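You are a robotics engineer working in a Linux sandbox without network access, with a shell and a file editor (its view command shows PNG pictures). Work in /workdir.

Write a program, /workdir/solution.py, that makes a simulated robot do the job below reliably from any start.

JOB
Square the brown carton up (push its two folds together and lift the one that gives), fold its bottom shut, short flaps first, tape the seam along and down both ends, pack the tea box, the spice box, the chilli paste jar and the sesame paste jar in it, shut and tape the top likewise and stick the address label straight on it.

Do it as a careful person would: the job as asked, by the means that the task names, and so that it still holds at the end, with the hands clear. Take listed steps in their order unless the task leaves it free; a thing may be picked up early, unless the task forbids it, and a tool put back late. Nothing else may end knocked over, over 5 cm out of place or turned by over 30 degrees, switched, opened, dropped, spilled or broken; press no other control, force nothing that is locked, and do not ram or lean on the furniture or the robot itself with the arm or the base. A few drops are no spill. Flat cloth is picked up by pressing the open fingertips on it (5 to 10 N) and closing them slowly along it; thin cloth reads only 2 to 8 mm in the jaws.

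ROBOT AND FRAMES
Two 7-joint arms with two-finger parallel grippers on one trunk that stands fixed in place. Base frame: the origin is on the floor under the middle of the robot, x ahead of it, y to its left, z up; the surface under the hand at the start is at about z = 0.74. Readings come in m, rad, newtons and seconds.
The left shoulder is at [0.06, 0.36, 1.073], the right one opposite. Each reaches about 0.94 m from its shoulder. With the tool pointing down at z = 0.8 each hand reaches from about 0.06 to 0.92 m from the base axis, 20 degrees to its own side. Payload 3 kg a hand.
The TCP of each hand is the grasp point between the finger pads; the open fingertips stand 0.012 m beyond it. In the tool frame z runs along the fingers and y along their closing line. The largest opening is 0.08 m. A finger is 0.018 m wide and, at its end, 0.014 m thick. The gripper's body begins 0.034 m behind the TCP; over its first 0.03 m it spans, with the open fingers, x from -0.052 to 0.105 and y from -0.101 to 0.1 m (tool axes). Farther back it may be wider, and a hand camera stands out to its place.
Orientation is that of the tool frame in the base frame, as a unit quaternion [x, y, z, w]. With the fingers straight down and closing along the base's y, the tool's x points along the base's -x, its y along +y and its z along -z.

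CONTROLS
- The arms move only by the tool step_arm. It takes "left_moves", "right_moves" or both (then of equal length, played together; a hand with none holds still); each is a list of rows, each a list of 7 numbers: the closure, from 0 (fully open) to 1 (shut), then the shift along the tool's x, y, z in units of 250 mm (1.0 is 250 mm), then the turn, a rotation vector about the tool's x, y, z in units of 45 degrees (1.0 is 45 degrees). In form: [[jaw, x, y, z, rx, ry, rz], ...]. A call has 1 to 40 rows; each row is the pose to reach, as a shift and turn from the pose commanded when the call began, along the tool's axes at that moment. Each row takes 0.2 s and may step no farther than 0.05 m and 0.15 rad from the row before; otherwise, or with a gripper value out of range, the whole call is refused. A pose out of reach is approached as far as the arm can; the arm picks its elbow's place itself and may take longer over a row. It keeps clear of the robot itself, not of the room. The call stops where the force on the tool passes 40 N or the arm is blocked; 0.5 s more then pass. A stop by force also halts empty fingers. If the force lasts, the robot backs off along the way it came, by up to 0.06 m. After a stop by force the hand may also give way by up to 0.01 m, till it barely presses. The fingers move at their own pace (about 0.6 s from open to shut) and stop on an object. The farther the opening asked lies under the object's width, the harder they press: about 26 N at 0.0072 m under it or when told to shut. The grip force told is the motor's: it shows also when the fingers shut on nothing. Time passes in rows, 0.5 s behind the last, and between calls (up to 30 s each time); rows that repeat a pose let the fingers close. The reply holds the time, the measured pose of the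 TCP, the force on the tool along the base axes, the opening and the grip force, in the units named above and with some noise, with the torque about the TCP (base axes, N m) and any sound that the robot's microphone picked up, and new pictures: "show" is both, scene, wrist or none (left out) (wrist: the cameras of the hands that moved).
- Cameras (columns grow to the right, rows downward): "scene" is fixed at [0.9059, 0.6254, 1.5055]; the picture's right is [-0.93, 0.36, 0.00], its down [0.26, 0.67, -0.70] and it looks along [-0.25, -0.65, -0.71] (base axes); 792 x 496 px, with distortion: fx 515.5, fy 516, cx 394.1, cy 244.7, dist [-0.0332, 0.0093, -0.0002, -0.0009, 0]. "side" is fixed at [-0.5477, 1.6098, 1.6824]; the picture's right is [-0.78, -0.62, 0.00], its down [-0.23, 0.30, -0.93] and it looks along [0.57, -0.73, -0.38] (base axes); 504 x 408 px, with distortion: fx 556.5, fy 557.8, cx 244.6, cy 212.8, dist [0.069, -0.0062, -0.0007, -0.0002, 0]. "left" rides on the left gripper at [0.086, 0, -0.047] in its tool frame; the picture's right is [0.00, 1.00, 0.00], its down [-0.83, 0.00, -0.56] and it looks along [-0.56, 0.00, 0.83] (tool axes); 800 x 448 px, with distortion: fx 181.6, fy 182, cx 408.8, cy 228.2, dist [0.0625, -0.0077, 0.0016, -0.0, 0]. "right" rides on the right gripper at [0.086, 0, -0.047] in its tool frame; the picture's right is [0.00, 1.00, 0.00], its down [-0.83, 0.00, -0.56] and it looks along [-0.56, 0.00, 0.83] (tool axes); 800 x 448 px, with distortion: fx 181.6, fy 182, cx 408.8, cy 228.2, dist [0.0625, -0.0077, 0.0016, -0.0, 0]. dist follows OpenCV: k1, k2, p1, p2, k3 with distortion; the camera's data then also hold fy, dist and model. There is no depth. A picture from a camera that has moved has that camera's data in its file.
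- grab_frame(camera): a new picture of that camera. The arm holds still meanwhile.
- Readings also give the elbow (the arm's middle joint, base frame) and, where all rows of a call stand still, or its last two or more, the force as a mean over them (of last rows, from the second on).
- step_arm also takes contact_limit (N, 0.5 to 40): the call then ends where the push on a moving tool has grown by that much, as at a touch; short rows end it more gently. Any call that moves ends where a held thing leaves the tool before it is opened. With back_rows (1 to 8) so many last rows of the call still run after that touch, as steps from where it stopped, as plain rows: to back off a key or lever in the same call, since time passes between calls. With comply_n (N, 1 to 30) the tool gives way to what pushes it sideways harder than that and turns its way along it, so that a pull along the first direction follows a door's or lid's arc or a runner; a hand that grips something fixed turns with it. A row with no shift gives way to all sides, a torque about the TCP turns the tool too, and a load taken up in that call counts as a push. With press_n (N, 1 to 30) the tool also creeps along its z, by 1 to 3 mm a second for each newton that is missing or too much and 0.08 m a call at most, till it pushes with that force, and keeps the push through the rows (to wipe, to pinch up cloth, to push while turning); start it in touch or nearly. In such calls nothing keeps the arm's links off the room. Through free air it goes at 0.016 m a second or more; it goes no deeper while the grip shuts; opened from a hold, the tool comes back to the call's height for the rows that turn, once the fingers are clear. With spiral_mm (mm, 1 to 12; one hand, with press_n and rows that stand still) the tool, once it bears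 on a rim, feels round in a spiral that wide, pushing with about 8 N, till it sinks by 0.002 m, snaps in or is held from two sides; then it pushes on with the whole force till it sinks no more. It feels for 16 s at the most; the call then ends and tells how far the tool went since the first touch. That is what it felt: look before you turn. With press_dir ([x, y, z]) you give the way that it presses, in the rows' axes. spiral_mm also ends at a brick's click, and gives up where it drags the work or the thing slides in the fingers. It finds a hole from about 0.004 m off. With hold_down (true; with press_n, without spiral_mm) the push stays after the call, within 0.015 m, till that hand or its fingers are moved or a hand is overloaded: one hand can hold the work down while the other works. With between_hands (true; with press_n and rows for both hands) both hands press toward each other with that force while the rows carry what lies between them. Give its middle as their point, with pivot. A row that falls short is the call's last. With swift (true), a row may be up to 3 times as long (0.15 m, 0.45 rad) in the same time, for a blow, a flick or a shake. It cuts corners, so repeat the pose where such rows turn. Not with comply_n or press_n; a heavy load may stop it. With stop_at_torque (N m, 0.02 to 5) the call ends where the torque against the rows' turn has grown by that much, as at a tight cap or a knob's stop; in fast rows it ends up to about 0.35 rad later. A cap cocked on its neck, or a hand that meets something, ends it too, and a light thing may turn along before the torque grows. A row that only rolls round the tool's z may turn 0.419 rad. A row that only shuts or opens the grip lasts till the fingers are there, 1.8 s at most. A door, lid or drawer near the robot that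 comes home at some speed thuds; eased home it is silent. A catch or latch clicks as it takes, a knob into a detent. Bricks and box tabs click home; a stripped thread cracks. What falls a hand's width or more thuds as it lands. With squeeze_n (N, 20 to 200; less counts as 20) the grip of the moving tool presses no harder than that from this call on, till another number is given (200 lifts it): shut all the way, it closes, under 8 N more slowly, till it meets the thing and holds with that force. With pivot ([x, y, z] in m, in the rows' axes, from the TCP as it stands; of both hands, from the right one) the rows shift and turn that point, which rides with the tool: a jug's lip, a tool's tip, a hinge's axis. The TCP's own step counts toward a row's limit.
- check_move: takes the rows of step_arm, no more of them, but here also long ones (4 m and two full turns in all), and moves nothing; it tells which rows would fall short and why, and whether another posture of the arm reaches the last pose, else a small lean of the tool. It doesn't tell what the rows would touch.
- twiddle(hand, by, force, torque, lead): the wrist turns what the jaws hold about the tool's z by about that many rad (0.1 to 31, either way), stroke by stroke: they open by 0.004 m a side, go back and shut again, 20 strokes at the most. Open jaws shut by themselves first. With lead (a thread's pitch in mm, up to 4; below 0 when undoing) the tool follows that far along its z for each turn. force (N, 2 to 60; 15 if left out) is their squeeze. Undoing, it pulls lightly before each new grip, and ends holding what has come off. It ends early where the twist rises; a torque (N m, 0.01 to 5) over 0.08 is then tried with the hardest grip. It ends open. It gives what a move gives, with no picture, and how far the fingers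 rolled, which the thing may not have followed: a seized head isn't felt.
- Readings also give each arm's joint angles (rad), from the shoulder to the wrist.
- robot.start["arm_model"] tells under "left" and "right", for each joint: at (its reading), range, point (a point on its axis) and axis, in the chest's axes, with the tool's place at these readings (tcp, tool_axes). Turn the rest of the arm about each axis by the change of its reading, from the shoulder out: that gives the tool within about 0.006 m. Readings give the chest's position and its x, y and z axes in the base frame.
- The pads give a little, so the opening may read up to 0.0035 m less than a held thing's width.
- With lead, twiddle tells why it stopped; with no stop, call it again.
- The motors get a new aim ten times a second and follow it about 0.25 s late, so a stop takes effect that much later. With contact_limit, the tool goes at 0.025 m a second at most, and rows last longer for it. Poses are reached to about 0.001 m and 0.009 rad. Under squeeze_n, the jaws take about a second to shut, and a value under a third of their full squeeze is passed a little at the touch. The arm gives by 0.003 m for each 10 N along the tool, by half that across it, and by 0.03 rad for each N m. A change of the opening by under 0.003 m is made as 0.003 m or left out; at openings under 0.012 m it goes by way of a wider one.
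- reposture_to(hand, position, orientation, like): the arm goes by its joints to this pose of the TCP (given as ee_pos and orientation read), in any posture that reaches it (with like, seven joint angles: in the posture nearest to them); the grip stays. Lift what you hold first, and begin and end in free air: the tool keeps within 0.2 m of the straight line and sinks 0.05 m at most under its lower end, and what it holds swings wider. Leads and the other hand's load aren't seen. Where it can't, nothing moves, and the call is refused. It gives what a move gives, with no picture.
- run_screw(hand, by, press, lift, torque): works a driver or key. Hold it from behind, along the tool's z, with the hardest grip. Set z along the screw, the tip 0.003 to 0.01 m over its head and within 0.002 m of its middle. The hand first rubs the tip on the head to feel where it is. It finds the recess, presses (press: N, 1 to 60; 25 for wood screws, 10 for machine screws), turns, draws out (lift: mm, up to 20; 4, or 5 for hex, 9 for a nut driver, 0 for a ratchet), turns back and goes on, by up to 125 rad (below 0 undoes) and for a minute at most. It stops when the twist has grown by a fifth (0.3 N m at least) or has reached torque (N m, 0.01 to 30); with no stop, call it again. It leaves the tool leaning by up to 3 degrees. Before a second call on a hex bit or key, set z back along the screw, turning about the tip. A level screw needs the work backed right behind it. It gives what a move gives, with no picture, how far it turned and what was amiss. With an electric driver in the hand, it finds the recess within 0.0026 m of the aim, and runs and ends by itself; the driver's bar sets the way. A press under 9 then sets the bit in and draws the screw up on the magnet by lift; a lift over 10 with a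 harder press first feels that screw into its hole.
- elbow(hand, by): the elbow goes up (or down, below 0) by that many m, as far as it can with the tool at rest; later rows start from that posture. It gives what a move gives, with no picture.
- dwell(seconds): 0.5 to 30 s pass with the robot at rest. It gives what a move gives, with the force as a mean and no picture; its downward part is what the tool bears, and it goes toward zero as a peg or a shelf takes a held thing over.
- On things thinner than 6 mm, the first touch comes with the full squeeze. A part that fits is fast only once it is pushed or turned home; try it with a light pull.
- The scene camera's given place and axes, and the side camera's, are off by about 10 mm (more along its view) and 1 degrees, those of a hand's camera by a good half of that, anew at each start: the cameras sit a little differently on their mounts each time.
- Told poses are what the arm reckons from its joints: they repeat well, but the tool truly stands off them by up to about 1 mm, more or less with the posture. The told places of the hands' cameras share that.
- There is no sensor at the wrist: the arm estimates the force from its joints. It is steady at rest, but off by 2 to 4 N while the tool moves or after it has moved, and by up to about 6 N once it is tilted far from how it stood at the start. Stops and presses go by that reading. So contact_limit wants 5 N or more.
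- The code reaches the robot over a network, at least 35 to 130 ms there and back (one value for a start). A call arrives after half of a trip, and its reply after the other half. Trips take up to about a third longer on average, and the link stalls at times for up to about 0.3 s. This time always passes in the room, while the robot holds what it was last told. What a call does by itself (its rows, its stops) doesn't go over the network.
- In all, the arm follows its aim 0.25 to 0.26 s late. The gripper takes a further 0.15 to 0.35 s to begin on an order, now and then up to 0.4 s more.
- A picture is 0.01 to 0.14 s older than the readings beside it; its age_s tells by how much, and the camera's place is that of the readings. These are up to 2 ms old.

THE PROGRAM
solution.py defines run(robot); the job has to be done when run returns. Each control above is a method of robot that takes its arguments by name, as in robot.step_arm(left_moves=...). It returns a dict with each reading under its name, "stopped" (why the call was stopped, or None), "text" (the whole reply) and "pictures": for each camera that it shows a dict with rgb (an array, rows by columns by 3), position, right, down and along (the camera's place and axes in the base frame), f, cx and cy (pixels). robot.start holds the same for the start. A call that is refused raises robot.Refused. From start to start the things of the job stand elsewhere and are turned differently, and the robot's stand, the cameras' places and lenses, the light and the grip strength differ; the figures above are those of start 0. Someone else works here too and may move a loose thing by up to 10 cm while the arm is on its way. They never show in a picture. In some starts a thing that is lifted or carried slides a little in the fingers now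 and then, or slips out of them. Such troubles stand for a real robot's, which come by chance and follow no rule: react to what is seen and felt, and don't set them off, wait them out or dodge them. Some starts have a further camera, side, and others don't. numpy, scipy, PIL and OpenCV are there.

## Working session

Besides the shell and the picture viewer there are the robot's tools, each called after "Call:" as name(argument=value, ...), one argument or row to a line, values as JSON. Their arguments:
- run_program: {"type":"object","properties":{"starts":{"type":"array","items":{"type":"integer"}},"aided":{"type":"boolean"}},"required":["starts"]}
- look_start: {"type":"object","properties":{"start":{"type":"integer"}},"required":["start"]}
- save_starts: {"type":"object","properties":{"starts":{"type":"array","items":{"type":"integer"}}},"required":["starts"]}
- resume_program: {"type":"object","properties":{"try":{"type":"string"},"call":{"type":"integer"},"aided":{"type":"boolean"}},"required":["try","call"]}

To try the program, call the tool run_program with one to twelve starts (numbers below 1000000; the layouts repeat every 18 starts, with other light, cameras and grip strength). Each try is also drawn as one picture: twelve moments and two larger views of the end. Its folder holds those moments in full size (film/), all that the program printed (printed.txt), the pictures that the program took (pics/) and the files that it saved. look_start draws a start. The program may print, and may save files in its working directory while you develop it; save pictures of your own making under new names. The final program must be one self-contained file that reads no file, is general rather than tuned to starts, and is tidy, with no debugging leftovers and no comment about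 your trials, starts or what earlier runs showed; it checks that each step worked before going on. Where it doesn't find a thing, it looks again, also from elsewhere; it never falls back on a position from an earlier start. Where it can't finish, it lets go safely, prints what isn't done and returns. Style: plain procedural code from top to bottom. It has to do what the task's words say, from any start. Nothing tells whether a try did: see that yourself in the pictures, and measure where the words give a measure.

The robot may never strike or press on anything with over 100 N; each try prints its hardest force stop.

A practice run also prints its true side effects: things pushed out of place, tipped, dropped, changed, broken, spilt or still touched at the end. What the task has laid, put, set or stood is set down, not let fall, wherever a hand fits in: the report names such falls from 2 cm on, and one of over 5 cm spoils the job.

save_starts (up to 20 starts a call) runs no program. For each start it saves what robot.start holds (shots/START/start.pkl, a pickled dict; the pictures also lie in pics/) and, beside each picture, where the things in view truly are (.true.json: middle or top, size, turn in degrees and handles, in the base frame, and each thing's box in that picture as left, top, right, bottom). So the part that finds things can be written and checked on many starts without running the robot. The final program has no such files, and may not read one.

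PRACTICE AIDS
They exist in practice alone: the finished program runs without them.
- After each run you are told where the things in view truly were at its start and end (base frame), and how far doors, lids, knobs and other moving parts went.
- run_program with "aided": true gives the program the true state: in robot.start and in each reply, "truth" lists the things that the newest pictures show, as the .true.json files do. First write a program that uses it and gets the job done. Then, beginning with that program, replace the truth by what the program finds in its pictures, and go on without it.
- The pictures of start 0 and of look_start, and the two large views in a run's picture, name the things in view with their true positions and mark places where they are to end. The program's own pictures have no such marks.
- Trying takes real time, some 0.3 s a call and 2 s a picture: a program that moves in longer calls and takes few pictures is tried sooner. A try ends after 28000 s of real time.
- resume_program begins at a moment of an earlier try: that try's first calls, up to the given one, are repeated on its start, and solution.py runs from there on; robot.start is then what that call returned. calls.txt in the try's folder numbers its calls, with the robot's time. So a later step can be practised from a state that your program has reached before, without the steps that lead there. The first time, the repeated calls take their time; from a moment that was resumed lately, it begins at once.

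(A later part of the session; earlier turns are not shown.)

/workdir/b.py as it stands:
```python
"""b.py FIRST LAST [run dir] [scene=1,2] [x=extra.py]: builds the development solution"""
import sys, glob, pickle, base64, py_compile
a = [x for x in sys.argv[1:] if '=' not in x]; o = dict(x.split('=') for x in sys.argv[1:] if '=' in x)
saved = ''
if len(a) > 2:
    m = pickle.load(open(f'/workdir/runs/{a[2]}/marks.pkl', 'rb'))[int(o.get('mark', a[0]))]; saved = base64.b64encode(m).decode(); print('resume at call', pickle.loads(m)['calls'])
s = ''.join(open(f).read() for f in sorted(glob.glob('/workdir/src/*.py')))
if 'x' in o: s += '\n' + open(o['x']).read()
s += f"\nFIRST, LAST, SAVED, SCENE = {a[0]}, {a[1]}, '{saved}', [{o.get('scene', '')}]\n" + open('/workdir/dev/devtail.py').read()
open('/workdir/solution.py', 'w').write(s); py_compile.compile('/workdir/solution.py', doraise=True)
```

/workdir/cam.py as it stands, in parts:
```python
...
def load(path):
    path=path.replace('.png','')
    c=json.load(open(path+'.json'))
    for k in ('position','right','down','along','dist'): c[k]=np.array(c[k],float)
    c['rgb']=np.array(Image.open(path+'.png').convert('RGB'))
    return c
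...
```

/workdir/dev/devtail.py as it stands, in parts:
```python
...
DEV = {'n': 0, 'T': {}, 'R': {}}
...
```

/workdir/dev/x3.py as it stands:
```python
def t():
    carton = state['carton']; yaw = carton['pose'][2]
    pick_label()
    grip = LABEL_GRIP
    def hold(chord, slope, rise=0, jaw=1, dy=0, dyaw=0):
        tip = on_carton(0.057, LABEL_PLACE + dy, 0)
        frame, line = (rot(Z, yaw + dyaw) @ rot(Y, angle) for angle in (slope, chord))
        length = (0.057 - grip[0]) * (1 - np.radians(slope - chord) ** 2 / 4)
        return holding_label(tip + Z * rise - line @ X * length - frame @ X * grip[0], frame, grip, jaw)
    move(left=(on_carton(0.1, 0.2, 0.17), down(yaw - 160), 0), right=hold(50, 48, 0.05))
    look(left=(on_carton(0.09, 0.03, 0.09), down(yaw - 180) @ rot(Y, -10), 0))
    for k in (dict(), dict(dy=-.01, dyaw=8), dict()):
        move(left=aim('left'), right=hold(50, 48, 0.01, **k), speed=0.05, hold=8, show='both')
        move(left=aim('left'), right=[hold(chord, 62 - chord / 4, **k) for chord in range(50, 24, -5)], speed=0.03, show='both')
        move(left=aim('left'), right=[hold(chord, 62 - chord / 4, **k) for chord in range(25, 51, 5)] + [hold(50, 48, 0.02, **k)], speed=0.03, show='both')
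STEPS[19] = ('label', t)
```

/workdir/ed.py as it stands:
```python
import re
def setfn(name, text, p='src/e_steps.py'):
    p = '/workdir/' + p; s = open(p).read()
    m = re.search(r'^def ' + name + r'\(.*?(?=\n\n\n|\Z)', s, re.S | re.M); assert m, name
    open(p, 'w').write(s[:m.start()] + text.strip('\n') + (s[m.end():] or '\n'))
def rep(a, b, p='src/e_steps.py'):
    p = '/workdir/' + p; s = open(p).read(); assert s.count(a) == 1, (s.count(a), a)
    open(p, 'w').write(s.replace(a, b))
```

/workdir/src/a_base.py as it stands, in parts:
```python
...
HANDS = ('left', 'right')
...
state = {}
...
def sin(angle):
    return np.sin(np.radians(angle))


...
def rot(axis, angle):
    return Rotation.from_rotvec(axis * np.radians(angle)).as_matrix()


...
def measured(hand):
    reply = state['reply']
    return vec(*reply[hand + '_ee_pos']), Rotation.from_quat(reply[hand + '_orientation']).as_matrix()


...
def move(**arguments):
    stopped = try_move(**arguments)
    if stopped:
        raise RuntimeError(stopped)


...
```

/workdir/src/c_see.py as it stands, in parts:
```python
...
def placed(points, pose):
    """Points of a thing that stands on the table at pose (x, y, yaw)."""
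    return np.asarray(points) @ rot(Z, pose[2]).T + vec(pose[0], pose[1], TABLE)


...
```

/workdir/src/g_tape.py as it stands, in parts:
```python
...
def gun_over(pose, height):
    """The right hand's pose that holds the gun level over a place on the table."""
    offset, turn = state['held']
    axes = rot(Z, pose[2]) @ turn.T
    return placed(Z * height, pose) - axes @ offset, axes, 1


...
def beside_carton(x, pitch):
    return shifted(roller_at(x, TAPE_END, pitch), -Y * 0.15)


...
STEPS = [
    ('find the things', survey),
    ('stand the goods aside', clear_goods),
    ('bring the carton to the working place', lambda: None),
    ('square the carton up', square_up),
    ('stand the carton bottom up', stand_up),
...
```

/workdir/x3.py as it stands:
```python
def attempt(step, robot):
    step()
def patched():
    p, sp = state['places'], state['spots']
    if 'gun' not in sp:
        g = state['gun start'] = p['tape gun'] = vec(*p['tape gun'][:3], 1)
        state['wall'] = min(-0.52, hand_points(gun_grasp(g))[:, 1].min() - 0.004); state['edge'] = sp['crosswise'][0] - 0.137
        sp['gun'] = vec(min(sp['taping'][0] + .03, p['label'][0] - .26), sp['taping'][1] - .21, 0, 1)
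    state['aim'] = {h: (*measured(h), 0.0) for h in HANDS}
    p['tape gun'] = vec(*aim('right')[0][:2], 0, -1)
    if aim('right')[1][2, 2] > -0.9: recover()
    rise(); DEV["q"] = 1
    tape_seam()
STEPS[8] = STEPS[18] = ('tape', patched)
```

```bash
cd /workdir && python3 - <<'E'
from ed import *
setfn('raising_way', '''
def raising_way():
    """Waypoints that turn the gun from level over its spot to upright beside the carton.

    It nods before it rolls, which keeps the elbow off a wall on the right.
    """
    spot = state['spots']['gun']
    position, axes, _ = gun_over(spot, 0.06)
    return [(position, axes, 1), (position + Z * 0.13, rot(Y, 40) @ axes, 1), beside_carton(spot[0] + 0.08 - state['carton']['pose'][0], 60)]
''', 'src/g_tape.py')
E
python3 b.py 8 8 063_start18 x=x3.py; cat lg.sh rl.sh ends.py
```

```text
resume at call 96
#!/bin/bash
# lg.sh RUN [from [to]] : brief log, or the full log of these steps
f=$(ls -d /workdir/runs/$1* | sort -V | tail -1)/log.txt
if [ -z "$2" ]; then grep -E '^===|!!|^  \*|^[a-z]' $f | grep -v 'heard: rip' | sed 's/  */ /g' | cut -c1-200; else awk -v a=$2 -v b=${3:-$2} '/^=== [0-9]/{s=$2} s>=a&&s<=b' $f | sed 's/  */ /g' | cut -c1-230; fi
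#!/bin/bash
# rl.sh RUN STEP : right hand's log
./lg.sh $1 $2 | sed 's/ |C.*//; s/ l:[^r]* r:/ r:/; s/; the commanded.*//; s/!!rol.*//; s/; rol.*//' | grep -v "^\[[0-9]*\] l:" | cut -c1-${3:-140}
exec(open('off.py').read())
import re
ims=[]
for run in sys.argv[1:]:
  for d in sorted(glob.glob(f'runs/{run}*')):
    L=open(d+'/log.txt').read().split('\n')
    for i in [k for k,l in enumerate(L) if l.startswith('tape ')]:
        n=int(re.match(r'\[(\d+)',L[i-1])[1])
        for m,e in ((n-2,1),(n,-1)):
            v,=at_call(os.path.basename(d), m); p=project(v,np.array([on_carton(e*x,y,z) for x,z in ((.06,0),(.108,-.1)) for y in (-.06,.06)])); lo=np.maximum(p.min(0).astype(int),0); hi=p.max(0).astype(int)
            ims.append(cv2.resize(np.uint8(255*(v['rgb'][lo[1]:hi[1],lo[0]:hi[0]]/255)**.7),(190,150),interpolation=cv2.INTER_CUBIC))
save(ims,min(8,len(ims)))
```

Call:
resume_program(
  try="063_start18",
  call=104,
  aided=true,
)

```text
start 18: the program ran to its end; ended at 389 s after 54 calls; force stops 0; side effects: order gun is still touched; picture: runs/068_start18/film.png
truly, at the start (base frame, m): brown carton middle [0.626, 0.048, 0.742], turned -62.0 degrees; tea box middle [0.836, 0.203, 0.777], turned -18.0 degrees; brown carton inside top [0.587, 0.028, 0.818], turned -62.0 degrees; spice box middle [0.665, 0.35, 0.775], turned 113.0 degrees; chilli paste jar middle [0.686, 0.228, 0.777], turned 111.0 degrees; sesame paste jar middle [0.565, 0.314, 0.773], turned 84.0 degrees; address label middle [0.811, -0.238, 0.815], turned -106.0 degrees; brown carton back bottom flap middle [0.617, -0.126, 0.751], turned to 0.0 degrees (shut 90.0, open 0.0); label feeder middle [0.836, -0.245, 0.777], turned -106.0 degrees; brown carton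 back wall middle [0.696, -0.084, 0.751], turned to 178.0 degrees (shut 90.0, open 0.0); red tape gun middle [0.719, -0.413, 0.769], turned -3.0 degrees; brown carton left wall middle [0.612, 0.075, 0.748], turned to 2.0 degrees (shut 90.0, open 0.0); brown carton left top flap middle [0.687, 0.114, 0.748], turned to 0.0 degrees (shut 90.0, open 0.0); brown carton back top flap middle [0.774, -0.043, 0.751], turned to 0.0 degrees (shut 90.0, open 0.0); brown carton left bottom flap middle [0.537, 0.036, 0.748], turned to 0.0 degrees (shut 90.0, open 0.0); brown carton front top flap middle [0.705, 0.09, 0.742], turned to 0.0 degrees (shut 90.0, open 0.0)
truly, at the end (base frame, m): brown carton middle [0.605, -0.046, 0.866], turned -2.0 degrees; tea box middle [0.519, 0.703, 0.777], turned -90.0 degrees; spice box middle [0.519, 0.807, 0.775], turned 90.0 degrees; chilli paste jar middle [0.619, 0.703, 0.777], turned 114.0 degrees; sesame paste jar middle [0.619, 0.806, 0.773], turned -6.0 degrees; address label middle [0.811, -0.238, 0.815], turned -106.0 degrees; red tape gun middle [0.555, -0.412, 0.799], turned -3.0 degrees; brown carton back bottom flap middle [0.614, 0.069, 0.917], turned to 90.3 degrees (shut 90.0, open 0.0); brown carton back wall middle [0.616, 0.107, 0.866], turned to 92.6 degrees (shut 90.0, open 0.0); brown carton left bottom flap middle [0.541, 0.031, 0.913], turned to 90.0 degrees (shut 90.0, open 0.0); brown carton right bottom flap middle [0.679, 0.03, 0.913], turned to 90.0 degrees (shut 90.0, open 0.0); brown carton front bottom flap middle [0.606, -0.008, 0.917], turned to 90.3 degrees (shut 90.0, open 0.0); brown carton left wall middle [0.503, 0.034, 0.866], turned to 87.4 degrees (shut 90.0, open 0.0); brown carton right wall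 middle [0.717, 0.028, 0.866], turned to 87.4 degrees (shut 90.0, open 0.0); brown carton back top flap middle [0.615, 0.106, 0.778], turned to 2.0 degrees (shut 90.0, open 0.0); brown carton left top flap middle [0.503, 0.034, 0.782], turned to 0.0 degrees (shut 90.0, open 0.0)
truly, parts that move: brown carton back bottom flap turns from 90 (shut) to 0 (open) degrees: 0 at the start, 0 to 90.3 on the way, 90.3 at the end; brown carton back wall turns from 90 (shut) to 0 (open) degrees: 178 at the start, 92.4 to 178 on the way, 92.6 at the end; brown carton left wall turns from 90 (shut) to 0 (open) degrees: 2 at the start, 2 to 87.6 on the way, 87.4 at the end; brown carton left top flap turns from 90 (shut) to 0 (open) degrees: 0 at the start, 0 to 0 on the way, 0 at the end; brown carton back top flap turns from 90 (shut) to 0 (open) degrees: 0 at the start, 0 to 2.4 on the way, 2 at the end; brown carton left bottom flap turns from 90 (shut) to 0 (open) degrees: 0 at the start, 0 to 90 on the way, 90 at the end; brown carton front top flap turns from 90 (shut) to 0 (open) degrees: 0 at the start, 0 to 2.3 on the way, 0.8 at the end; brown carton front bottom flap turns from 90 (shut) to 0 (open) degrees: 52.4 at the start, 52.4 to 90.3 on the way, 90.3 at the end
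```

```bash
cd /workdir && ./lg.sh 068 8 | sed 's/ |C.*//; s/ q[^ ]* / /g' | cut -c1-190
```

```text
=== 8 tape t=256.3
[97] r:676,-427,988 F1,2,0 w48 
[98] r:675,-402,1029 F1,0,2 w48 
[99] r:605,-402,1030 F2,-0,2 w80 el155,-366,1385
 * gun 665,-436 43.0 -1.0 (40 91 75) true 666,-438,767 y44 t176 
[100] r:681,-405,905 F-0,1,3 w0 el266,-367,1326 
[101] r:681,-408,824 F1,2,2 w0 el301,-370,1293 
[102] r:653,-320,810 e2,-1,7 F0,-2,14 w0 el293,-337,1301 
[103] r:651,-319,872 F0,1,2 w48 el261,-341,1329 
[104] r:651,-318,1030 F1,0,0 w48 el194,-348,1371 
[105] r:566,-346,1030 F1,2,0 w80 el118,-360,1394
 * gun 634,-351 43.1 -1.0 (39 91 75) true 635,-350,767 y44 t176 
[106] r:528,-405,864 F1,0,2 w48 el191,-364,1372 
[107] r:528,-426,764 F1,2,1 w48 el270,-372,1323 
[108] r:528,-426,764 F-0,2,1 w22 el271,-370,1322 !!rol91,-352,-203 T0.11 a-0.0 
[109] r:529,-426,1064 F-1,1,-4 w22 el73,-374,1399 !!rol92,-352,97 T0.08 a0.1 
[110] r:581,-238,1060 F0,1,-4 w22 el133,-343,1391 !!rol134,-161,94 T0.25 a0.1 
[111] r:581,-237,1060 F1,1,-2 w22 el133,-343,1391 !!rol-186,-214,94 T-0.02 a-0.0 
[112] r:582,-197,1050 F-0,3,-4 w22 el94,-344,1397 !!rol-135,-196,-8 T0.21 a0.6 
[113] r:421,-196,779 F0,2,-2 w22 el213,-288,1353 !!rol-358,-208,-172 T-0.05 a-0.1 
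[114] r:421,-197,848 F1,-0,-0 w48 el152,-319,1384 
[115] r:421,-197,1030 F0,1,0 w48 el30,-381,1398 
[116] r:458,-197,948 F1,1,0 w80 el88,-338,1398 
[117] r:476,-197,910 F0,2,1 w80 el130,-331,1391
 * gun 552,-182 1.5 1.0 (89 77 72) true 552,-183,769 y1 t0 
[118] r:509,-199,868 F-0,3,2 w51 el182,-332,1374 
[119] r:509,-200,770 F-1,2,2 w47 el261,-279,1318 
[120] r:509,-200,769 F-2,2,2 w22 el261,-280,1318 !!rol99,-251,-151 T0.15 a0.4 
[121] r:508,-196,804 F0,3,-2 w22 el237,-305,1342 !!rol97,-251,-117 T0.39 a0.4 
[122] r:788,18,1052 F1,5,-6 w22 el345,-318,1227 !!rol140,1,-49 T0.16 a-0.2 
[123] l:698,222,1068 F-0,-0,-1 w80 el237,382,1347
[124] l:575,148,1069 F-1,0,0 w80 el79,310,1395
gun in hand [-0.3 0.4 -0.1] 0.66
[125] l:536,30,1006 F-0,1,-0 w52 el214,354,1361 r:787,18,1052 F0,4,-6 w22 el345,-318,1227 !!rol139,0,-49 T0.15 a0.1 
[126] l:537,30,940 e-0,-0,2 F2,-0,8 w52 el250,357,1339 r:787,17,1049 F2,3,-6 w22 el347,-318,1223 !!rol130,1,-50 T0.18 a0.1 
[127] l:537,28,931 e-0,-2,6 F-2,2,16 w51 el255,357,1335 r:787,17,1050 F2,3,-7 w22 el347,-318,1224 !!rol129,1,-49 T0.14 a0.0 
[128] l:537,28,931 e-0,-2,6 F-2,2,15 w51 el255,357,1335 r:780,17,1050 F2,2,-6 w22 el343,-320,1231 !!rol123,0,-49 T0.19 a0.0 
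[129] l:537,28,931 e-0,-2,6 F-2,1,16 w51 el255,357,1335 r:780,16,1050 F7,2,-6 w22 el341,-321,1235 !!heard: rip; rol116,-1,-47 T-0.69 a-1.5 
[130] l:537,28,931 e-0,-2,6 F-3,0,16 w51 el255,357,1335 r:777,16,1050 e2,-1,1 F7,2,-6 w23 el340,-321,1237 !!rol114,0,-47 T-0.63 a-1.7 
[131] l:537,28,931 e-0,-2,6 F-3,1,16 w51 el255,357,1335 r:773,17,1051 e2,-1,1 F8,0,-6 w23 el338,-322,1241 !!rol110,-0,-46 T-0.84 a-1.6 
[132] l:537,29,931 e-0,-1,6 F-2,1,16 w51 el255,357,1335 r:759,19,1122 F0,3,-7 w22 el316,-325,1273 !!heard: rip; rol100,1,23 T0.20 a0.4 
[133] r:759,18,1112 e-1,0,10 F1,4,-1 w22 el318,-325,1271 !!heard: rip; stopped in row 10 (right hand): the force on the tool changed by as much as was asked; the commanded pose now lies on t
slid 1.4
[134] l:537,29,931 e-0,-1,6 F-3,0,16 w52 el254,357,1335 
[135] l:537,29,931 e-0,-1,6 F-5,3,16 w52 el255,357,1335 r:694,21,1112 e1,-1,4 F1,3,2 w22 el273,-333,1319 !!heard: rip, rip; rol36,-0,12 T0.44 a-0.1 
[136] l:612,91,956 F-0,0,1 w80 el263,421,1322 
[137] l:613,91,933 e1,0,7 F1,1,20 w80 el275,425,1310 
[138] l:613,91,933 e1,0,7 F1,2,20 w80 el275,425,1310 r:475,32,1114 F4,3,6 w22 el74,-313,1396 !!heard: rip, rip, rip, rip; rol-97,-1,11 T-0.32 a-1.4 
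[139] l:653,89,933 e1,-0,7 F0,0,19 w80 el297,421,1289 r:475,32,1114 e1,-1,2 F3,4,7 w22 el74,-313,1396 !!rol-97,-1,11 T-0.21 a-1.2 
[140] l:653,89,933 e2,0,7 F1,0,19 w80 el297,421,1289 r:345,39,1035 e1,-1,-3 F0,4,-6 w22 el-5,-302,1388 !!rol-122,-2,-9 T0.26 a0.2 
[141] l:653,82,932 e2,0,7 F1,1,13 w80 el273,321,1318 r:345,39,1034 e1,-1,-3 F-1,4,-6 w22 el-5,-301,1388 !!rol-121,-2,-8 T0.26 a-0.3 
[142] l:653,82,932 e2,0,7 F2,0,12 w80 el273,321,1318 r:338,40,1017 e1,-1,-3 F0,4,-5 w22 el10,-298,1390 !!rol-122,-0,-18 T0.21 a-0.4 
[143] l:654,81,932 e3,-0,7 F3,1,12 w80 el273,321,1317 r:339,40,1016 e-1,-0,-3 F-7,4,-4 w22 el10,-298,1390 !!heard: rip; rol-116,-1,-12 T0.98 a0.8 
[144] l:654,81,932 e3,-0,7 F4,0,12 w79 el273,321,1317 r:342,39,1016 e-1,-1,-3 F-8,5,-3 w23 el14,-297,1390 !!rol-113,-1,-12 T0.96 a0.9 
[145] l:654,81,932 e3,-0,7 F4,1,13 w79 el273,321,1317 r:343,40,984 e-1,0,-3 F-5,5,-4 w23 el64,-296,1393 !!heard: rip; rol-111,-1,-43 T1.00 a0.9 
[146] l:654,81,932 e3,-0,7 F4,0,12 w79 el273,321,1317 r:400,37,1033 e-1,0,-2 F-6,6,-5 w24 el58,-303,1395 !!heard: snap; rol-107,-0,-45 T0.96 a0.8 
[147] l:653,81,932 e2,-0,7 F2,1,13 w79 el273,321,1318 r:376,37,1030 e1,-1,-3 F0,4,-6 w22 el32,-299,1393 !!rol-138,-1,-51 T0.32 a-0.3 
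[148] l:611,244,1045 F1,-1,1 w80 el162,352,1383 r:377,38,1030 e2,-1,-3 F2,4,-6 w22 el32,-299,1393 !!rol-138,-1,-52 T0.34 a-0.3 
[149] r:509,-197,828 e2,0,-2 F-1,3,-3 w22 el220,-321,1355 !!rol99,-252,-90 T0.18 a-0.3 
[150] r:509,-427,802 e3,0,-2 F-1,3,-4 w22 el233,-426,1342 !!the right forearm leant on something, up to 39 N; stopped in row 12 (right hand): the arm was blocked (forearm on something outsid
failed carry_gun:1368 < return_gun:1409 < tape_seam:1561 < patched:1756 RuntimeError: stopped in row 12 (right hand): the arm was blocked (forearm on something outside); th
crashed RuntimeError: stopped in row 12 (right hand): the arm was blocked (forearm on something outside); the commanded pose is now the measured one
```

```bash
cd /workdir && grep -E '^\[(99|100|106|107|109|119|121|149|150)\]' runs/068_start18/log.txt | sed 's/ |C.*//' | cut -c1-130; ls runs/068_start18/film | head -20
```

```text
[99]  r:605,-402,1030 F2,-0,2 w80 q-0.0,0.0,-0.1,2.1,0.0,1.0,-0.1 el155,-366,1385  
[100]  r:681,-405,905 F-0,1,3 w0 q-0.0,0.4,-0.1,1.9,0.0,0.8,-0.1 el266,-367,1326   
[106]  r:528,-405,864 F1,0,2 w48 q0.1,0.2,-0.2,2.5,0.1,0.5,-0.9 el191,-364,1372   
[107]  r:528,-426,764 F1,2,1 w48 q-0.0,0.4,-0.1,2.4,0.2,0.3,-1.0 el270,-372,1323   
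[109]  r:529,-426,1064 F-1,1,-4 w22 q0.0,-0.2,-0.2,2.3,-0.0,1.0,-0.9 el73,-374,1399  !!rol92,-352,97 T0.08 a0.1 
[119]  r:509,-200,770 F-1,2,2 w47 q0.5,0.5,-0.3,2.5,-0.9,-0.1,1.1 el261,-279,1318   
[121]  r:508,-196,804 F0,3,-2 w22 q0.4,0.3,-0.1,2.5,-0.8,0.0,1.1 el237,-305,1342  !!rol97,-251,-117 T0.39 a0.4 
[149]  r:509,-197,828 e2,0,-2 F-1,3,-3 w22 q0.2,0.3,0.0,2.6,-0.8,0.1,1.1 el220,-321,1355  !!rol99,-252,-90 T0.18 a-0.3 
[150]  r:509,-427,802 e3,0,-2 F-1,3,-4 w22 q-0.4,0.3,0.0,2.6,-1.0,-0.1,0.7 el233,-426,1342  !!the right forearm leant on something
00_254s.png
01_269s.png
02_269s.png
03_287s.png
04_302s.png
05_319s.png
06_319s.png
07_336s.png
08_356s.png
09_375s.png
10_375s.png
11_389s.png
```

View /workdir/start0/pics/000_side.png

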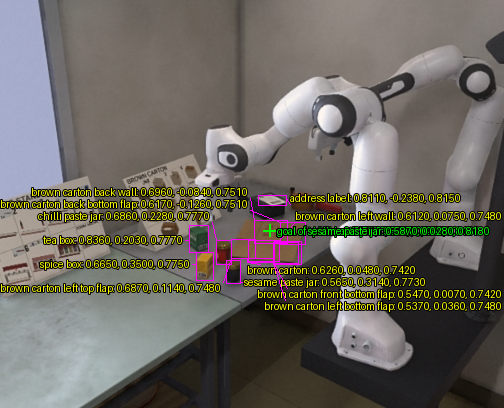

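```bash
cd /workdir && python3 - <<'E'
from ed import *
g='src/g_tape.py'
setfn('raising_way', '''
def raising_way():
    """Waypoints that turn the gun from level over its spot to upright beside the carton.

    It nods before it rolls, which keeps the elbow off a wall on the right.
    """
    spot = state['spots']['gun']
    return [gun_over(spot, 0.06, 40), beside_carton(spot[0] + 0.08 - state['carton']['pose'][0], 60)]
''', g)
setfn('gun_over', '''
def gun_over(pose, height, nod=0):
    """The right hand's pose that holds the gun on its side over a place on the table, its handle raised by nod."""
    offset, turn = state['held']
    axes = rot(Z, pose[2]) @ rot(Y, nod) @ turn.T
    return placed(Z * (height + 0.153 * sin(nod)), pose) - axes @ offset, axes, 1
''', g)
setfn('low_way', '''
def low_way(pose):
    """Waypoints close over the table from the gun's place to its spot beside the carton, round the label's feeder.

    Near the robot the hand stands upright, or else the forearm would swing out sideways.
    """
    spot = state['spots']['gun']
    return [gun_over(pose, 0.035), gun_over((spot[0], *pose[1:]), 0.03, 15), gun_over(spot, 0.03, 15)]
''', g)
E
python3 b.py 8 8 063_start18 x=x3.py
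```

```text
resume at call 96
```

Call:
resume_program(
  try="063_start18",
  call=104,
  aided=true,
)

```text
start 18: the program ran to its end; ended at 447 s after 79 calls; force stops 0; side effects: none; picture: runs/069_start18/film.png
truly, at the start (base frame, m): brown carton middle [0.626, 0.048, 0.742], turned -62.0 degrees; tea box middle [0.836, 0.203, 0.777], turned -18.0 degrees; brown carton inside top [0.587, 0.028, 0.818], turned -62.0 degrees; spice box middle [0.665, 0.35, 0.775], turned 113.0 degrees; chilli paste jar middle [0.686, 0.228, 0.777], turned 111.0 degrees; sesame paste jar middle [0.565, 0.314, 0.773], turned 84.0 degrees; address label middle [0.811, -0.238, 0.815], turned -106.0 degrees; brown carton back bottom flap middle [0.617, -0.126, 0.751], turned to 0.0 degrees (shut 90.0, open 0.0); label feeder middle [0.836, -0.245, 0.777], turned -106.0 degrees; brown carton back wall middle [0.696, -0.084, 0.751], turned to 178.0 degrees (shut 90.0, open 0.0); red tape gun middle [0.719, -0.413, 0.769], turned -3.0 degrees; brown carton left wall middle [0.612, 0.075, 0.748], turned to 2.0 degrees (shut 90.0, open 0.0); brown carton left top flap middle [0.687, 0.114, 0.748], turned to 0.0 degrees (shut 90.0, open 0.0); brown carton back top flap middle [0.774, -0.043, 0.751], turned to 0.0 degrees (shut 90.0, open 0.0); brown carton left bottom flap middle [0.537, 0.036, 0.748], turned to 0.0 degrees (shut 90.0, open 0.0); brown carton front top flap middle [0.705, 0.09, 0.742], turned to 0.0 degrees (shut 90.0, open 0.0)
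truly, at the end (base frame, m): brown carton middle [0.608, -0.045, 0.866], turned -1.0 degrees; tea box middle [0.519, 0.703, 0.777], turned -90.0 degrees; brown carton inside top [0.609, 0.032, 0.911], turned -1.0 degrees; spice box middle [0.519, 0.807, 0.775], turned 90.0 degrees; chilli paste jar middle [0.619, 0.703, 0.777], turned 114.0 degrees; sesame paste jar middle [0.619, 0.806, 0.773], turned -6.0 degrees; address label middle [0.812, -0.239, 0.815], turned -106.0 degrees; brown carton back bottom flap middle [0.616, 0.07, 0.917], turned to 90.3 degrees (shut 90.0, open 0.0); brown carton back wall middle [0.616, 0.109, 0.866], turned to 92.5 degrees (shut 90.0, open 0.0); brown carton left bottom flap middle [0.543, 0.031, 0.913], turned to 90.0 degrees (shut 90.0, open 0.0); red tape gun middle [0.721, -0.416, 0.769], turned -3.0 degrees; brown carton right bottom flap middle [0.681, 0.033, 0.913], turned to 90.0 degrees (shut 90.0, open 0.0); brown carton left wall middle [0.505, 0.033, 0.866], turned to 87.5 degrees (shut 90.0, open 0.0); brown carton front bottom flap middle [0.608, -0.007, 0.917], turned to 90.3 degrees (shut 90.0, open 0.0); brown carton back top flap middle [0.616, 0.107, 0.778], turned to 2.0 degrees (shut 90.0, open 0.0); brown carton right wall middle [0.719, 0.031, 0.866], turned to 87.5 degrees (shut 90.0, open 0.0)
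truly, parts that move: brown carton back bottom flap turns from 90 (shut) to 0 (open) degrees: 0 at the start, 0 to 90.3 on the way, 90.3 at the end; brown carton back wall turns from 90 (shut) to 0 (open) degrees: 178 at the start, 92.4 to 178 on the way, 92.5 at the end; brown carton left wall turns from 90 (shut) to 0 (open) degrees: 2 at the start, 2 to 87.6 on the way, 87.5 at the end; brown carton left top flap turns from 90 (shut) to 0 (open) degrees: 0 at the start, 0 to 0 on the way, 0 at the end; brown carton back top flap turns from 90 (shut) to 0 (open) degrees: 0 at the start, 0 to 2.7 on the way, 2 at the end; brown carton left bottom flap turns from 90 (shut) to 0 (open) degrees: 0 at the start, 0 to 90 on the way, 90 at the end; brown carton front top flap turns from 90 (shut) to 0 (open) degrees: 0 at the start, 0 to 1.8 on the way, 0.6 at the end; brown carton front bottom flap turns from 90 (shut) to 0 (open) degrees: 52.4 at the start, 52.4 to 90.3 on the way, 90.3 at the end
```

```bash
cd /workdir && ./lg.sh 069 8 | sed 's/ |C.*//; s/!!rol.*//' | awk '/^\[(121|122|149)\]/{print} /^\[150\]/{f=1} f' | cut -c1-150; python3 b.py 18 18 063_start20 x=x3.py
```

```text
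[121] r:581,-197,1050 F-2,4,-3 w22 q-0.2,-0.2,0.5,2.5,-0.4,0.2,0.7 el87,-325,1397 
[122] r:421,-197,780 e-0,0,2 F-2,2,6 w22 q0.2,0.3,0.2,2.7,-0.1,0.3,0.5 el222,-312,1353 
[149] l:653,81,932 e2,-0,7 F3,-1,11 w80 q0.0,0.5,0.4,1.8,-0.0,0.8,-1.2 el273,321,1318 r:346,36,1035 e0,-3,-2 F-1,3,-6 w22 q-0.0,-0.4,0.9,2.8,2.5,1.0,-
[150] l:653,81,932 e2,-0,7 F3,-1,12 w80 q0.0,0.5,0.4,1.8,-0.0,0.8,-1.2 el273,321,1317 r:339,38,1017 e1,-2,-2 F1,5,-6 w22 q-0.0,-0.4,0.9,2.8,2.6,1.1,-0
[151] l:654,81,932 e3,-0,7 F5,-1,11 w79 q0.0,0.5,0.4,1.8,-0.0,0.8,-1.2 el273,321,1317 r:340,38,1016 e-1,-2,-3 F-5,4,-5 w22 q-0.1,-0.4,0.9,2.8,2.6,1.1,
[152] l:654,82,932 e3,0,7 F6,-1,10 w79 q0.0,0.5,0.4,1.8,-0.0,0.8,-1.2 el274,321,1317 r:343,37,1016 e-2,-2,-3 F-6,5,-4 w23 q-0.1,-0.4,0.9,2.8,2.6,1.1,-
[153] l:654,82,932 e3,0,7 F6,-1,11 w79 q0.0,0.5,0.4,1.8,-0.0,0.8,-1.2 el274,321,1317 r:343,38,984 e-1,-2,-2 F-4,5,-5 w23 q-0.1,-0.2,1.0,2.8,2.6,1.1,-0
[154] l:654,82,932 e3,0,7 F5,-0,11 w79 q0.0,0.5,0.4,1.8,-0.0,0.8,-1.2 el274,321,1317 r:400,35,1032 e-1,-1,-3 F-6,4,-3 w23 q-0.1,-0.2,0.8,2.6,2.3,1.0,-
[155] l:654,82,932 e3,1,7 F4,0,11 w79 q0.0,0.5,0.4,1.8,-0.0,0.8,-1.2 el273,321,1317 r:377,36,1030 e1,-2,-2 F0,3,-6 w22 q-0.1,-0.3,0.8,2.7,2.3,1.0,-0.1
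[156] l:612,242,1045 F-0,1,-0 w80 q-0.3,0.1,0.4,2.1,0.2,1.0,-1.6 el163,352,1383 
[157] r:539,-199,950 e2,-2,1 F0,2,-5 w22 q-0.1,0.3,0.4,2.0,0.0,1.3,0.3 el221,-345,1357 
[158] r:519,-431,852 e3,-3,2 F0,2,-2 w22 q-0.4,0.2,0.2,2.5,-0.1,0.4,-0.0 el192,-394,1370 
[159] r:678,-430,784 e4,-2,2 F-0,3,-2 w22 q-0.3,0.6,0.1,2.1,-0.3,0.1,0.1 el308,-417,1278 
[160] r:678,-430,774 e3,-3,3 F1,4,-1 w22 q-0.3,0.7,0.1,2.1,-0.3,0.1,0.1 el313,-418,1271 
[161] r:677,-429,844 e3,-2,3 F0,3,2 w48 q-0.3,0.5,0.2,2.1,-0.2,0.2,0.1 el276,-414,1312 
[162] r:677,-407,912 e3,-2,2 F0,2,0 w48 q-0.3,0.3,0.2,2.2,-0.2,0.4,0.1 el239,-398,1344 
[163] r:645,-406,912 e3,-2,2 F-1,2,1 w80 q-0.3,0.3,0.2,2.1,-0.1,0.7,0.1 el236,-397,1346
 * gun 721,-415 -3.1 1.0 (90 60 88) true 721,-416,769 y-3 t0 
[164] r:644,-406,1031 F-1,0,-1 w80 q-0.3,0.2,0.3,2.0,-0.1,1.0,0.0 el187,-381,1373 
[165] l:589,177,1116 F-0,1,-1 w80 q-0.2,-0.0,0.5,2.0,0.2,1.1,-1.4 el130,336,1391 r:589,-124,1117 F0,1,0 w80 q-0.1,0.0,0.5,1.9,0.2,1.1,-1.3 el144,-331,
 * carton True 611,32 y-1.1 sk2.5 81/80/83/83 (92 -1) true 609,32,911 y-1 t 88 b:90/90/90/90 t:1/2/./.
[166] l:596,273,1048 F-0,0,-1 w80 q-0.3,0.0,0.4,2.1,0.2,1.0,-1.6 el142,351,1389 r:587,-208,1049 F1,1,2 w80 q-0.2,0.0,0.4,2.1,0.2,1.0,-1.5 el141,-341,1
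[167] l:750,29,1008 F-0,0,0 w80 q0.1,0.7,0.5,1.4,-0.5,0.9,-2.4 el309,294,1274
[168] l:596,273,1048 F1,-1,-0 w80 q-0.3,0.0,0.4,2.1,0.3,1.0,-1.6 el142,352,1389 r:587,-208,1049 F0,2,0 w80 q-0.2,0.0,0.4,2.1,0.2,1.0,-1.5 el141,-341,1
[169] r:471,34,1008 F0,1,1 w80 q0.1,0.2,0.7,2.1,-0.1,0.9,0.9 el172,-298,1373
tape 2 2 2 3 3 7 7 8 7 8 8 8 8 8 8 8 9 10 10 9 7 8 7 8 7 8 8 7 8 7
[170] l:592,182,1116 F0,-0,-1 w80 q-0.2,-0.0,0.4,2.0,0.2,1.1,-1.4 el132,337,1391 r:592,-118,1116 F0,1,1 w80 q-0.2,0.0,0.6,1.9,0.2,1.1,-1.3 el151,-332,
[171] reposture_to r:592,-117,1116 F2,1,0 w80 q0.1,0.0,0.3,1.9,0.2,1.1,-1.3 el149,-328,1386 
 * carton True 611,33 y-0.9 sk2.5 81/81/84/83 (93 -1) true 609,32,911 y-1 t 88 b:90/90/90/90 t:1/2/./.
The carton is packed, taped and labelled.
[172] l:592,182,1060 F-1,-0,-1 w80 q-0.2,0.0,0.4,2.1,0.2,1.0,-1.4 el148,339,1387 
[173] r:592,-118,1060 F2,1,2 w80 q0.1,0.1,0.3,2.0,0.2,1.0,-1.3 el162,-326,1381 
[174] reposture_to l:550,360,1100 e-41,178,40 F0,-0,0 w80 q-0.1,-0.2,0.0,2.2,0.2,1.1,-1.7 el83,361,1399 
[175] reposture_to r:550,-361,1101 e-41,-244,41 F2,2,1 w80 q-0.1,-0.2,0.0,2.2,0.2,1.1,-1.8 el83,-360,1399 
resume at call 257
```

Call:
resume_program(
  try="063_start20",
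  call=273,
  aided=true,
)

```text
start 20: the program ran to its end; ended at 780 s after 55 calls; force stops 0; side effects: order gun is still touched; picture: runs/070_start20/film.png
truly, at the start (base frame, m): brown carton middle [0.684, -0.035, 0.742], turned -100.0 degrees; tea box middle [0.762, 0.162, 0.777], turned -150.0 degrees; brown carton inside top [0.64, -0.027, 0.818], turned -100.0 degrees; spice box middle [0.895, 0.311, 0.775], turned 91.0 degrees; chilli paste jar middle [0.892, 0.162, 0.777], turned 124.0 degrees; sesame paste jar middle [0.625, 0.204, 0.773], turned 93.0 degrees; address label middle [0.946, -0.313, 0.815], turned -88.0 degrees; brown carton back wall middle [0.658, -0.183, 0.751], turned to 178.0 degrees (shut 90.0, open 0.0); brown carton back bottom flap middle [0.571, -0.167, 0.751], turned to 0.0 degrees (shut 90.0, open 0.0); brown carton right bottom flap middle [0.569, -0.197, 0.744], turned to -0.0 degrees (shut 90.0, open 0.0); brown carton back top flap middle [0.745, -0.198, 0.751], turned to 0.0 degrees (shut 90.0, open 0.0); red tape gun middle [0.691, -0.414, 0.769], turned 21.0 degrees; brown carton front bottom flap middle [0.597, -0.019, 0.742], turned to 0.0 degrees (shut 90.0, open 0.0); brown carton left wall middle [0.69, -0.005, 0.748], turned to 2.0 degrees (shut 90.0, open 0.0); brown carton front top flap middle [0.772, -0.051, 0.742], turned to 0.0 degrees (shut 90.0, open 0.0); brown carton left bottom flap middle [0.606, 0.01, 0.748], turned to 0.0 degrees (shut 90.0, open 0.0)
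truly, at the end (base frame, m): brown carton middle [0.601, -0.039, 0.792], turned 180.0 degrees; tea box middle [0.558, 0.069, 0.785], turned 90.0 degrees; brown carton inside top [0.602, 0.038, 0.748], turned 180.0 degrees; spice box middle [0.641, 0.068, 0.782], turned 90.0 degrees; chilli paste jar middle [0.645, -0.001, 0.784], turned 116.0 degrees; sesame paste jar middle [0.556, -0.003, 0.78], turned 89.0 degrees; address label middle [0.946, -0.313, 0.815], turned -88.0 degrees; red tape gun middle [0.698, -0.414, 0.801], turned 21.0 degrees; brown carton back top flap middle [0.596, 0.077, 0.843], turned to 90.3 degrees (shut 90.0, open 0.0); brown carton back wall middle [0.596, 0.115, 0.792], turned to 92.5 degrees (shut 90.0, open 0.0); brown carton right top flap middle [0.53, 0.04, 0.839], turned to 90.0 degrees (shut 90.0, open 0.0); brown carton left top flap middle [0.667, 0.036, 0.839], turned to 90.0 degrees (shut 90.0, open 0.0); brown carton front top flap middle [0.602, 0.0, 0.843], turned to 90.3 degrees (shut 90.0, open 0.0); brown carton back bottom flap middle [0.596, 0.077, 0.742], turned to 90.0 degrees (shut 90.0, open 0.0); brown carton right wall middle [0.492, 0.039, 0.792], turned to 87.5 degrees (shut 90.0, open 0.0); brown carton left wall middle [0.706, 0.038, 0.792], turned to 87.5 degrees (shut 90.0, open 0.0)
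truly, parts that move: brown carton back wall turns from 90 (shut) to 0 (open) degrees: 178 at the start, 45 to 178 on the way, 92.5 at the end; brown carton back bottom flap turns from 90 (shut) to 0 (open) degrees: 0 at the start, -0.1 to 90.3 on the way, 90 at the end; brown carton right bottom flap turns from 90 (shut) to 0 (open) degrees: -0 at the start, -0 to 109.2 on the way, 89.7 at the end; brown carton back top flap turns from 90 (shut) to 0 (open) degrees: 0 at the start, -101.1 to 90.3 on the way, 90.3 at the end; brown carton front bottom flap turns from 90 (shut) to 0 (open) degrees: 0 at the start, -0.1 to 90.3 on the way, 90 at the end; brown carton left wall turns from 90 (shut) to 0 (open) degrees: 2 at the start, 2 to 135 on the way, 87.5 at the end; brown carton front top flap turns from 90 (shut) to 0 (open) degrees: 0 at the start, -100 to 90.3 on the way, 90.3 at the end; brown carton left bottom flap turns from 90 (shut) to 0 (open) degrees: 0 at the start, 0 to 110.7 on the way, 89.7 at the end
```

```bash
cd /workdir && ./rl.sh 070 18 150
```

```text
=== 18 tape t=640.9
[259] r:655,-240,1060 F-3,-0,-0 w80 
[260] reposture_to l:550,360,1100 e-76,131,40 F2,-0,-1 w80 
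[261] reposture_to r:550,-360,1100 e-105,-119,40 F-2,1,-1 w80 
[262] r:553,-119,1042 F-1,1,-0 w80
 * carton True 598,36 y-1.2 sk-2.5 44/49/80/79 (91 0) true 601,36,748 y179 t 88 b:90/90/./. t:48/43/89/88
[263] r:553,-119,1112 F-2,-0,-1 w48 
[264] r:552,-119,1030 F-3,-0,0 w48 
[265] r:585,-240,1030 F-1,1,-1 w80 q0.1,0.0,0.2,2.2,0.0,1.0,0.2 el146,-341,1388
 * gun None (33 73 16) 
[266] r:585,-240,1030 F-1,1,-1 w80 q0.1,0.0,0.2,2.2,0.0,1.0,0.2 el146,-341,1388 
[267] r:607,-249,1080 F-1,-0,0 w80 q0.1,0.0,0.1,2.0,-0.0,1.1,0.2 el149,-343,1387
 * gun 837,7 67.1 -1.0 (37 89 75) 
[268] r:740,-6,1030 F-1,-0,-1 w80 q0.4,0.8,0.2,1.0,-0.2,1.4,0.5 el321,-242,1229
 * gun 837,9 66.4 -1.0 (40 90 77) true 839,7,767 y69 t176 
[269] r:770,-102,864 F-2,-0,-1 w48 q-0.0,0.9,0.4,1.5,-0.2,0.7,-0.8 el349,-331,1222 
[270] r:770,-102,765 F-1,0,1 w48 q0.0,1.0,0.4,1.4,-0.2,0.6,-0.8 el371,-323,1164 
[271] r:770,-102,765 F-1,0,1 w22 q0.0,1.0,0.4,1.4,-0.2,0.6,-0.8 el371,-323,1164 
[272] r:770,-103,1064 F-0,0,-4 w22 q0.1,0.8,0.4,1.0,-0.3,1.5,-0.7 el330,-290,1242 
[273] r:660,-237,1059 F-1,1,-4 w22 q-0.1,0.2,0.4,1.8,-0.1,1.1,-0.9 el207,-351,1364 
[274] r:661,-197,1050 F-1,0,-3 w22 q-0.2,0.1,0.5,2.2,-0.6,0.3,-2.4 el164,-346,1382 
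[275] r:501,-197,779 F-2,-0,-1 w22 q-0.1,0.4,0.4,2.4,-0.3,0.4,-2.6 el266,-345,1326 
[276] r:501,-197,848 F-2,-0,-1 w48 q-0.2,0.2,0.5,2.4,-0.2,0.6,-2.7 el212,-347,1362 
[277] r:501,-198,1030 F-2,0,-0 w48 q-0.2,-0.2,0.5,2.3,0.1,1.0,-2.9 el86,-322,1396 
[278] r:538,-197,949 F-2,0,1 w80 q-0.2,0.1,0.6,2.4,-0.0,0.7,-0.6 el156,-338,1384 
[279] r:555,-197,910 F-1,0,0 w80 q-0.1,0.2,0.5,2.3,-0.1,0.7,0.4 el195,-343,1370
 * gun 629,-183 1.4 1.0 (89 73 79) true 629,-183,769 y1 t0 
[280] r:588,-200,870 F-2,1,0 w60 q-0.1,0.3,0.3,2.4,-0.6,0.3,0.7 el231,-347,1351 
[281] r:588,-201,770 F-2,1,0 w47 q0.2,0.6,0.0,2.3,-0.8,0.1,1.0 el295,-319,1296 
[282] r:587,-201,769 F-2,-0,-0 w22 q0.2,0.6,0.0,2.3,-0.8,0.1,1.0 el295,-319,1296 
[283] r:597,-197,849 F0,0,-4 w22 q-0.2,0.4,0.5,2.2,-0.3,0.6,0.5 el265,-361,1328 
[284] r:777,32,979 F-3,0,-4 w22 q-0.1,1.0,0.7,1.2,1.0,0.9,1.2 el367,-340,1184 
gun in hand [1. 0.6 0. ] 0.65
[288] r:777,31,976 F-3,-1,-5 w22 q-0.1,1.0,0.7,1.2,1.0,0.9,1.2 el367,-339,1182 
[290] r:770,31,976 F-3,-1,-5 w22 q-0.1,1.0,0.7,1.3,1.0,0.9,1.2 el365,-342,1188 
[291] r:770,30,977 e2,-2,2 F3,0,-5 w22 q-0.1,1.0,0.7,1.3,1.0,0.9,1.3 el364,-343,1191 !!heard: rip
[292] r:767,30,977 e3,-2,2 F4,0,-4 w22 q-0.1,1.0,0.7,1.3,1.0,0.9,1.2 el363,-345,1193 
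[293] r:764,30,977 e3,-2,1 F4,0,-4 w23 q-0.1,1.0,0.7,1.3,1.0,0.9,1.2 el362,-347,1197 
[294] r:749,31,1048 F-2,-0,-5 w22 q-0.2,0.8,0.7,1.4,1.0,0.9,1.3 el341,-351,1239 !!heard: rip
[295] r:749,32,1037 e-1,-1,10 F-3,-0,-0 w22 q-0.2,0.8,0.7,1.4,1.0,0.9,1.3 el343,-351,1235 !!heard: rip; stopped in row 10 (right hand): the force on t
slid 1.2
[297] r:683,34,1037 e1,-0,3 F-1,0,5 w22 q-0.3,0.7,0.8,1.7,1.2,0.8,1.1 el313,-368,1280 !!heard: rip, rip
[298] r:683,34,1037 e0,0,3 F-3,0,7 w22 q-0.3,0.7,0.8,1.7,1.2,0.8,1.1 el312,-368,1280 
[299] r:682,34,1037 e0,0,3 F-3,-0,7 w22 q-0.3,0.7,0.8,1.7,1.2,0.8,1.1 el312,-368,1280 
[300] r:465,38,1040 e1,-0,2 F-2,-0,7 w22 q-0.6,-0.0,1.2,2.4,2.0,0.9,0.3 el125,-311,1389 !!heard: rip, rip, rip, rip
[301] r:465,38,1040 e1,-0,2 F-2,0,7 w22 q-0.6,-0.0,1.2,2.4,2.0,0.9,0.3 el125,-311,1389 
[302] r:336,41,962 e1,-1,-2 F-3,-0,-3 w22 q-0.6,-0.3,1.5,2.8,2.6,1.2,-0.6 el28,-240,1375 
[304] r:328,40,943 e1,-1,-3 F-4,0,-4 w22 q-0.8,-0.3,1.7,2.8,2.7,1.3,-0.7 el42,-229,1372 
[305] r:328,41,942 e-2,-1,-4 F-13,-1,-3 w22 q-0.8,-0.3,1.7,2.8,2.7,1.3,-0.7 el39,-226,1370 !!heard: rip
[306] r:328,40,909 e-3,-1,-3 F-14,-0,-3 w22 q-1.0,-0.5,1.9,2.8,2.8,1.4,-0.7 el35,-180,1344 !!heard: rip
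[307] r:386,39,958 e-2,-1,-3 F-13,-1,-4 w23 q-1.0,-0.3,1.7,2.7,2.4,1.2,-0.2 el74,-234,1374 !!heard: snap
[308] r:366,40,957 e0,-1,-3 F-2,0,-4 w23 q-0.9,-0.2,1.6,2.7,2.4,1.1,-0.3 el78,-255,1382 
[310] r:619,-198,948 e3,-1,-1 F-1,0,-5 w22 q-0.2,0.5,0.5,1.7,-0.1,1.4,0.4 el287,-360,1308 
[311] r:607,-442,848 e2,-0,-1 F-1,-0,-4 w22 q-0.6,0.4,0.5,2.2,-0.3,0.6,-0.3 el240,-446,1332 
[312] r:664,-446,802 e3,-1,20 F-2,0,-4 w22 q-0.6,0.6,0.4,2.1,-0.4,0.2,-0.3 el279,-478,1284 !!the right forearm leant on something, up to 12 N; stopped
failed carry_gun:1368 < return_gun:1412 < tape_seam:1563 < patched:1758 RuntimeError: stopped in row 8 (right hand): the arm was blocked
crashed RuntimeError: stopped in row 8 (right hand): the arm was blocked
```

```bash
cd /workdir && tail -4 runs/070_start20/calls.txt | cut -c1-150; grep -n "elbow(" -r *.py src | head
```

```text
325 770.0 s step_arm
326 775.1 s step_arm
327 777.6 s step_arm
328 779.7 s step_arm
```

```bash
cd /workdir && cat > x4.py <<'E'
def attempt(step, robot):
    step()
def patched():
    global state
    s = pickle.loads(base64.b64decode(ST)); state.update(s); DEV['q'] = 1
    def up():
        state['reply'] = state['robot'].elbow(hand='right', by=0.2)
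    home = state['gun home']
    move(right=low_way(home)[-1]); up()
    move(right=low_way(home)[-2]); up()
    move(right=low_way(home)[0]); up()
    move(right=low_way(home)); 
    move(right=low_way(home)[::-1]); 
STEPS[8] = STEPS[18] = ('tape', patched)
E
python3 - <<'E'
import pickle,base64
R=pickle.load(open('/workdir/runs/070_start20/replies.pkl','rb')); k=max(R); s=pickle.loads(R[k][1]); print(k)
del s['aim']
open('/workdir/x4.py','a').write("ST='%s'\n"%base64.b64encode(pickle.dumps(s)).decode())
t=open('/workdir/x4.py').read().replace("DEV['q'] = 1","DEV['q'] = 1; state['aim'] = {h: (*measured(h), float(h == 'right')) for h in HANDS}"); open('/workdir/x4.py','w').write(t)
E
python3 b.py 18 18 063_start20 x=x4.py
```

```text
286
resume at call 257
```

Call:
resume_program(
  try="070_start20",
  call=326,
)

```text
start 20: the program ran to its end; ended at 802 s after 12 calls; force stops 0; side effects: none; picture: runs/071_start20/film.png
truly, at the start (base frame, m): brown carton middle [0.684, -0.035, 0.742], turned -100.0 degrees; tea box middle [0.762, 0.162, 0.777], turned -150.0 degrees; brown carton inside top [0.64, -0.027, 0.818], turned -100.0 degrees; spice box middle [0.895, 0.311, 0.775], turned 91.0 degrees; chilli paste jar middle [0.892, 0.162, 0.777], turned 124.0 degrees; sesame paste jar middle [0.625, 0.204, 0.773], turned 93.0 degrees; address label middle [0.946, -0.313, 0.815], turned -88.0 degrees; brown carton back wall middle [0.658, -0.183, 0.751], turned to 178.0 degrees (shut 90.0, open 0.0); brown carton back bottom flap middle [0.571, -0.167, 0.751], turned to 0.0 degrees (shut 90.0, open 0.0); brown carton right bottom flap middle [0.569, -0.197, 0.744], turned to -0.0 degrees (shut 90.0, open 0.0); brown carton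 back top flap middle [0.745, -0.198, 0.751], turned to 0.0 degrees (shut 90.0, open 0.0); red tape gun middle [0.691, -0.414, 0.769], turned 21.0 degrees; brown carton front bottom flap middle [0.597, -0.019, 0.742], turned to 0.0 degrees (shut 90.0, open 0.0); brown carton left wall middle [0.69, -0.005, 0.748], turned to 2.0 degrees (shut 90.0, open 0.0); brown carton front top flap middle [0.772, -0.051, 0.742], turned to 0.0 degrees (shut 90.0, open 0.0); brown carton left bottom flap middle [0.606, 0.01, 0.748], turned to 0.0 degrees (shut 90.0, open 0.0)
truly, at the end (base frame, m): brown carton middle [0.601, -0.046, 0.792], turned 179.0 degrees; address label middle [0.946, -0.313, 0.815], turned -88.0 degrees; red tape gun middle [0.501, -0.33, 0.769], turned 15.0 degrees; brown carton back top flap middle [0.597, 0.079, 0.868], turned to 48.6 degrees (shut 90.0, open 0.0); brown carton back wall middle [0.598, 0.108, 0.792], turned to 92.5 degrees (shut 90.0, open 0.0); brown carton front top flap middle [0.602, -0.017, 0.868], turned to 49.1 degrees (shut 90.0, open 0.0); brown carton right top flap middle [0.531, 0.034, 0.84], turned to 88.7 degrees (shut 90.0, open 0.0); brown carton left top flap middle [0.668, 0.028, 0.84], turned to 88.7 degrees (shut 90.0, open 0.0)
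truly, parts that move: brown carton back wall turns from 90 (shut) to 0 (open) degrees: 178 at the start, 92.5 to 178 on the way, 92.5 at the end; brown carton back bottom flap turns from 90 (shut) to 0 (open) degrees: 0 at the start, 0 to 90 on the way, 90 at the end; brown carton right bottom flap turns from 90 (shut) to 0 (open) degrees: -0 at the start, -0 to -0 on the way, -0 at the end; brown carton back top flap turns from 90 (shut) to 0 (open) degrees: 0 at the start, 0 to 90.3 on the way, 48.6 at the end; brown carton front bottom flap turns from 90 (shut) to 0 (open) degrees: 0 at the start, 0 to 90 on the way, 90 at the end; brown carton left wall turns from 90 (shut) to 0 (open) degrees: 2 at the start, 2 to 87.5 on the way, 87.5 at the end; brown carton front top flap turns from 90 (shut) to 0 (open) degrees: 0 at the start, 0 to 90.3 on the way, 49.1 at the end; brown carton left bottom flap turns from 90 (shut) to 0 (open) degrees: 0 at the start, 0 to 0 on the way, 0 at the end
```

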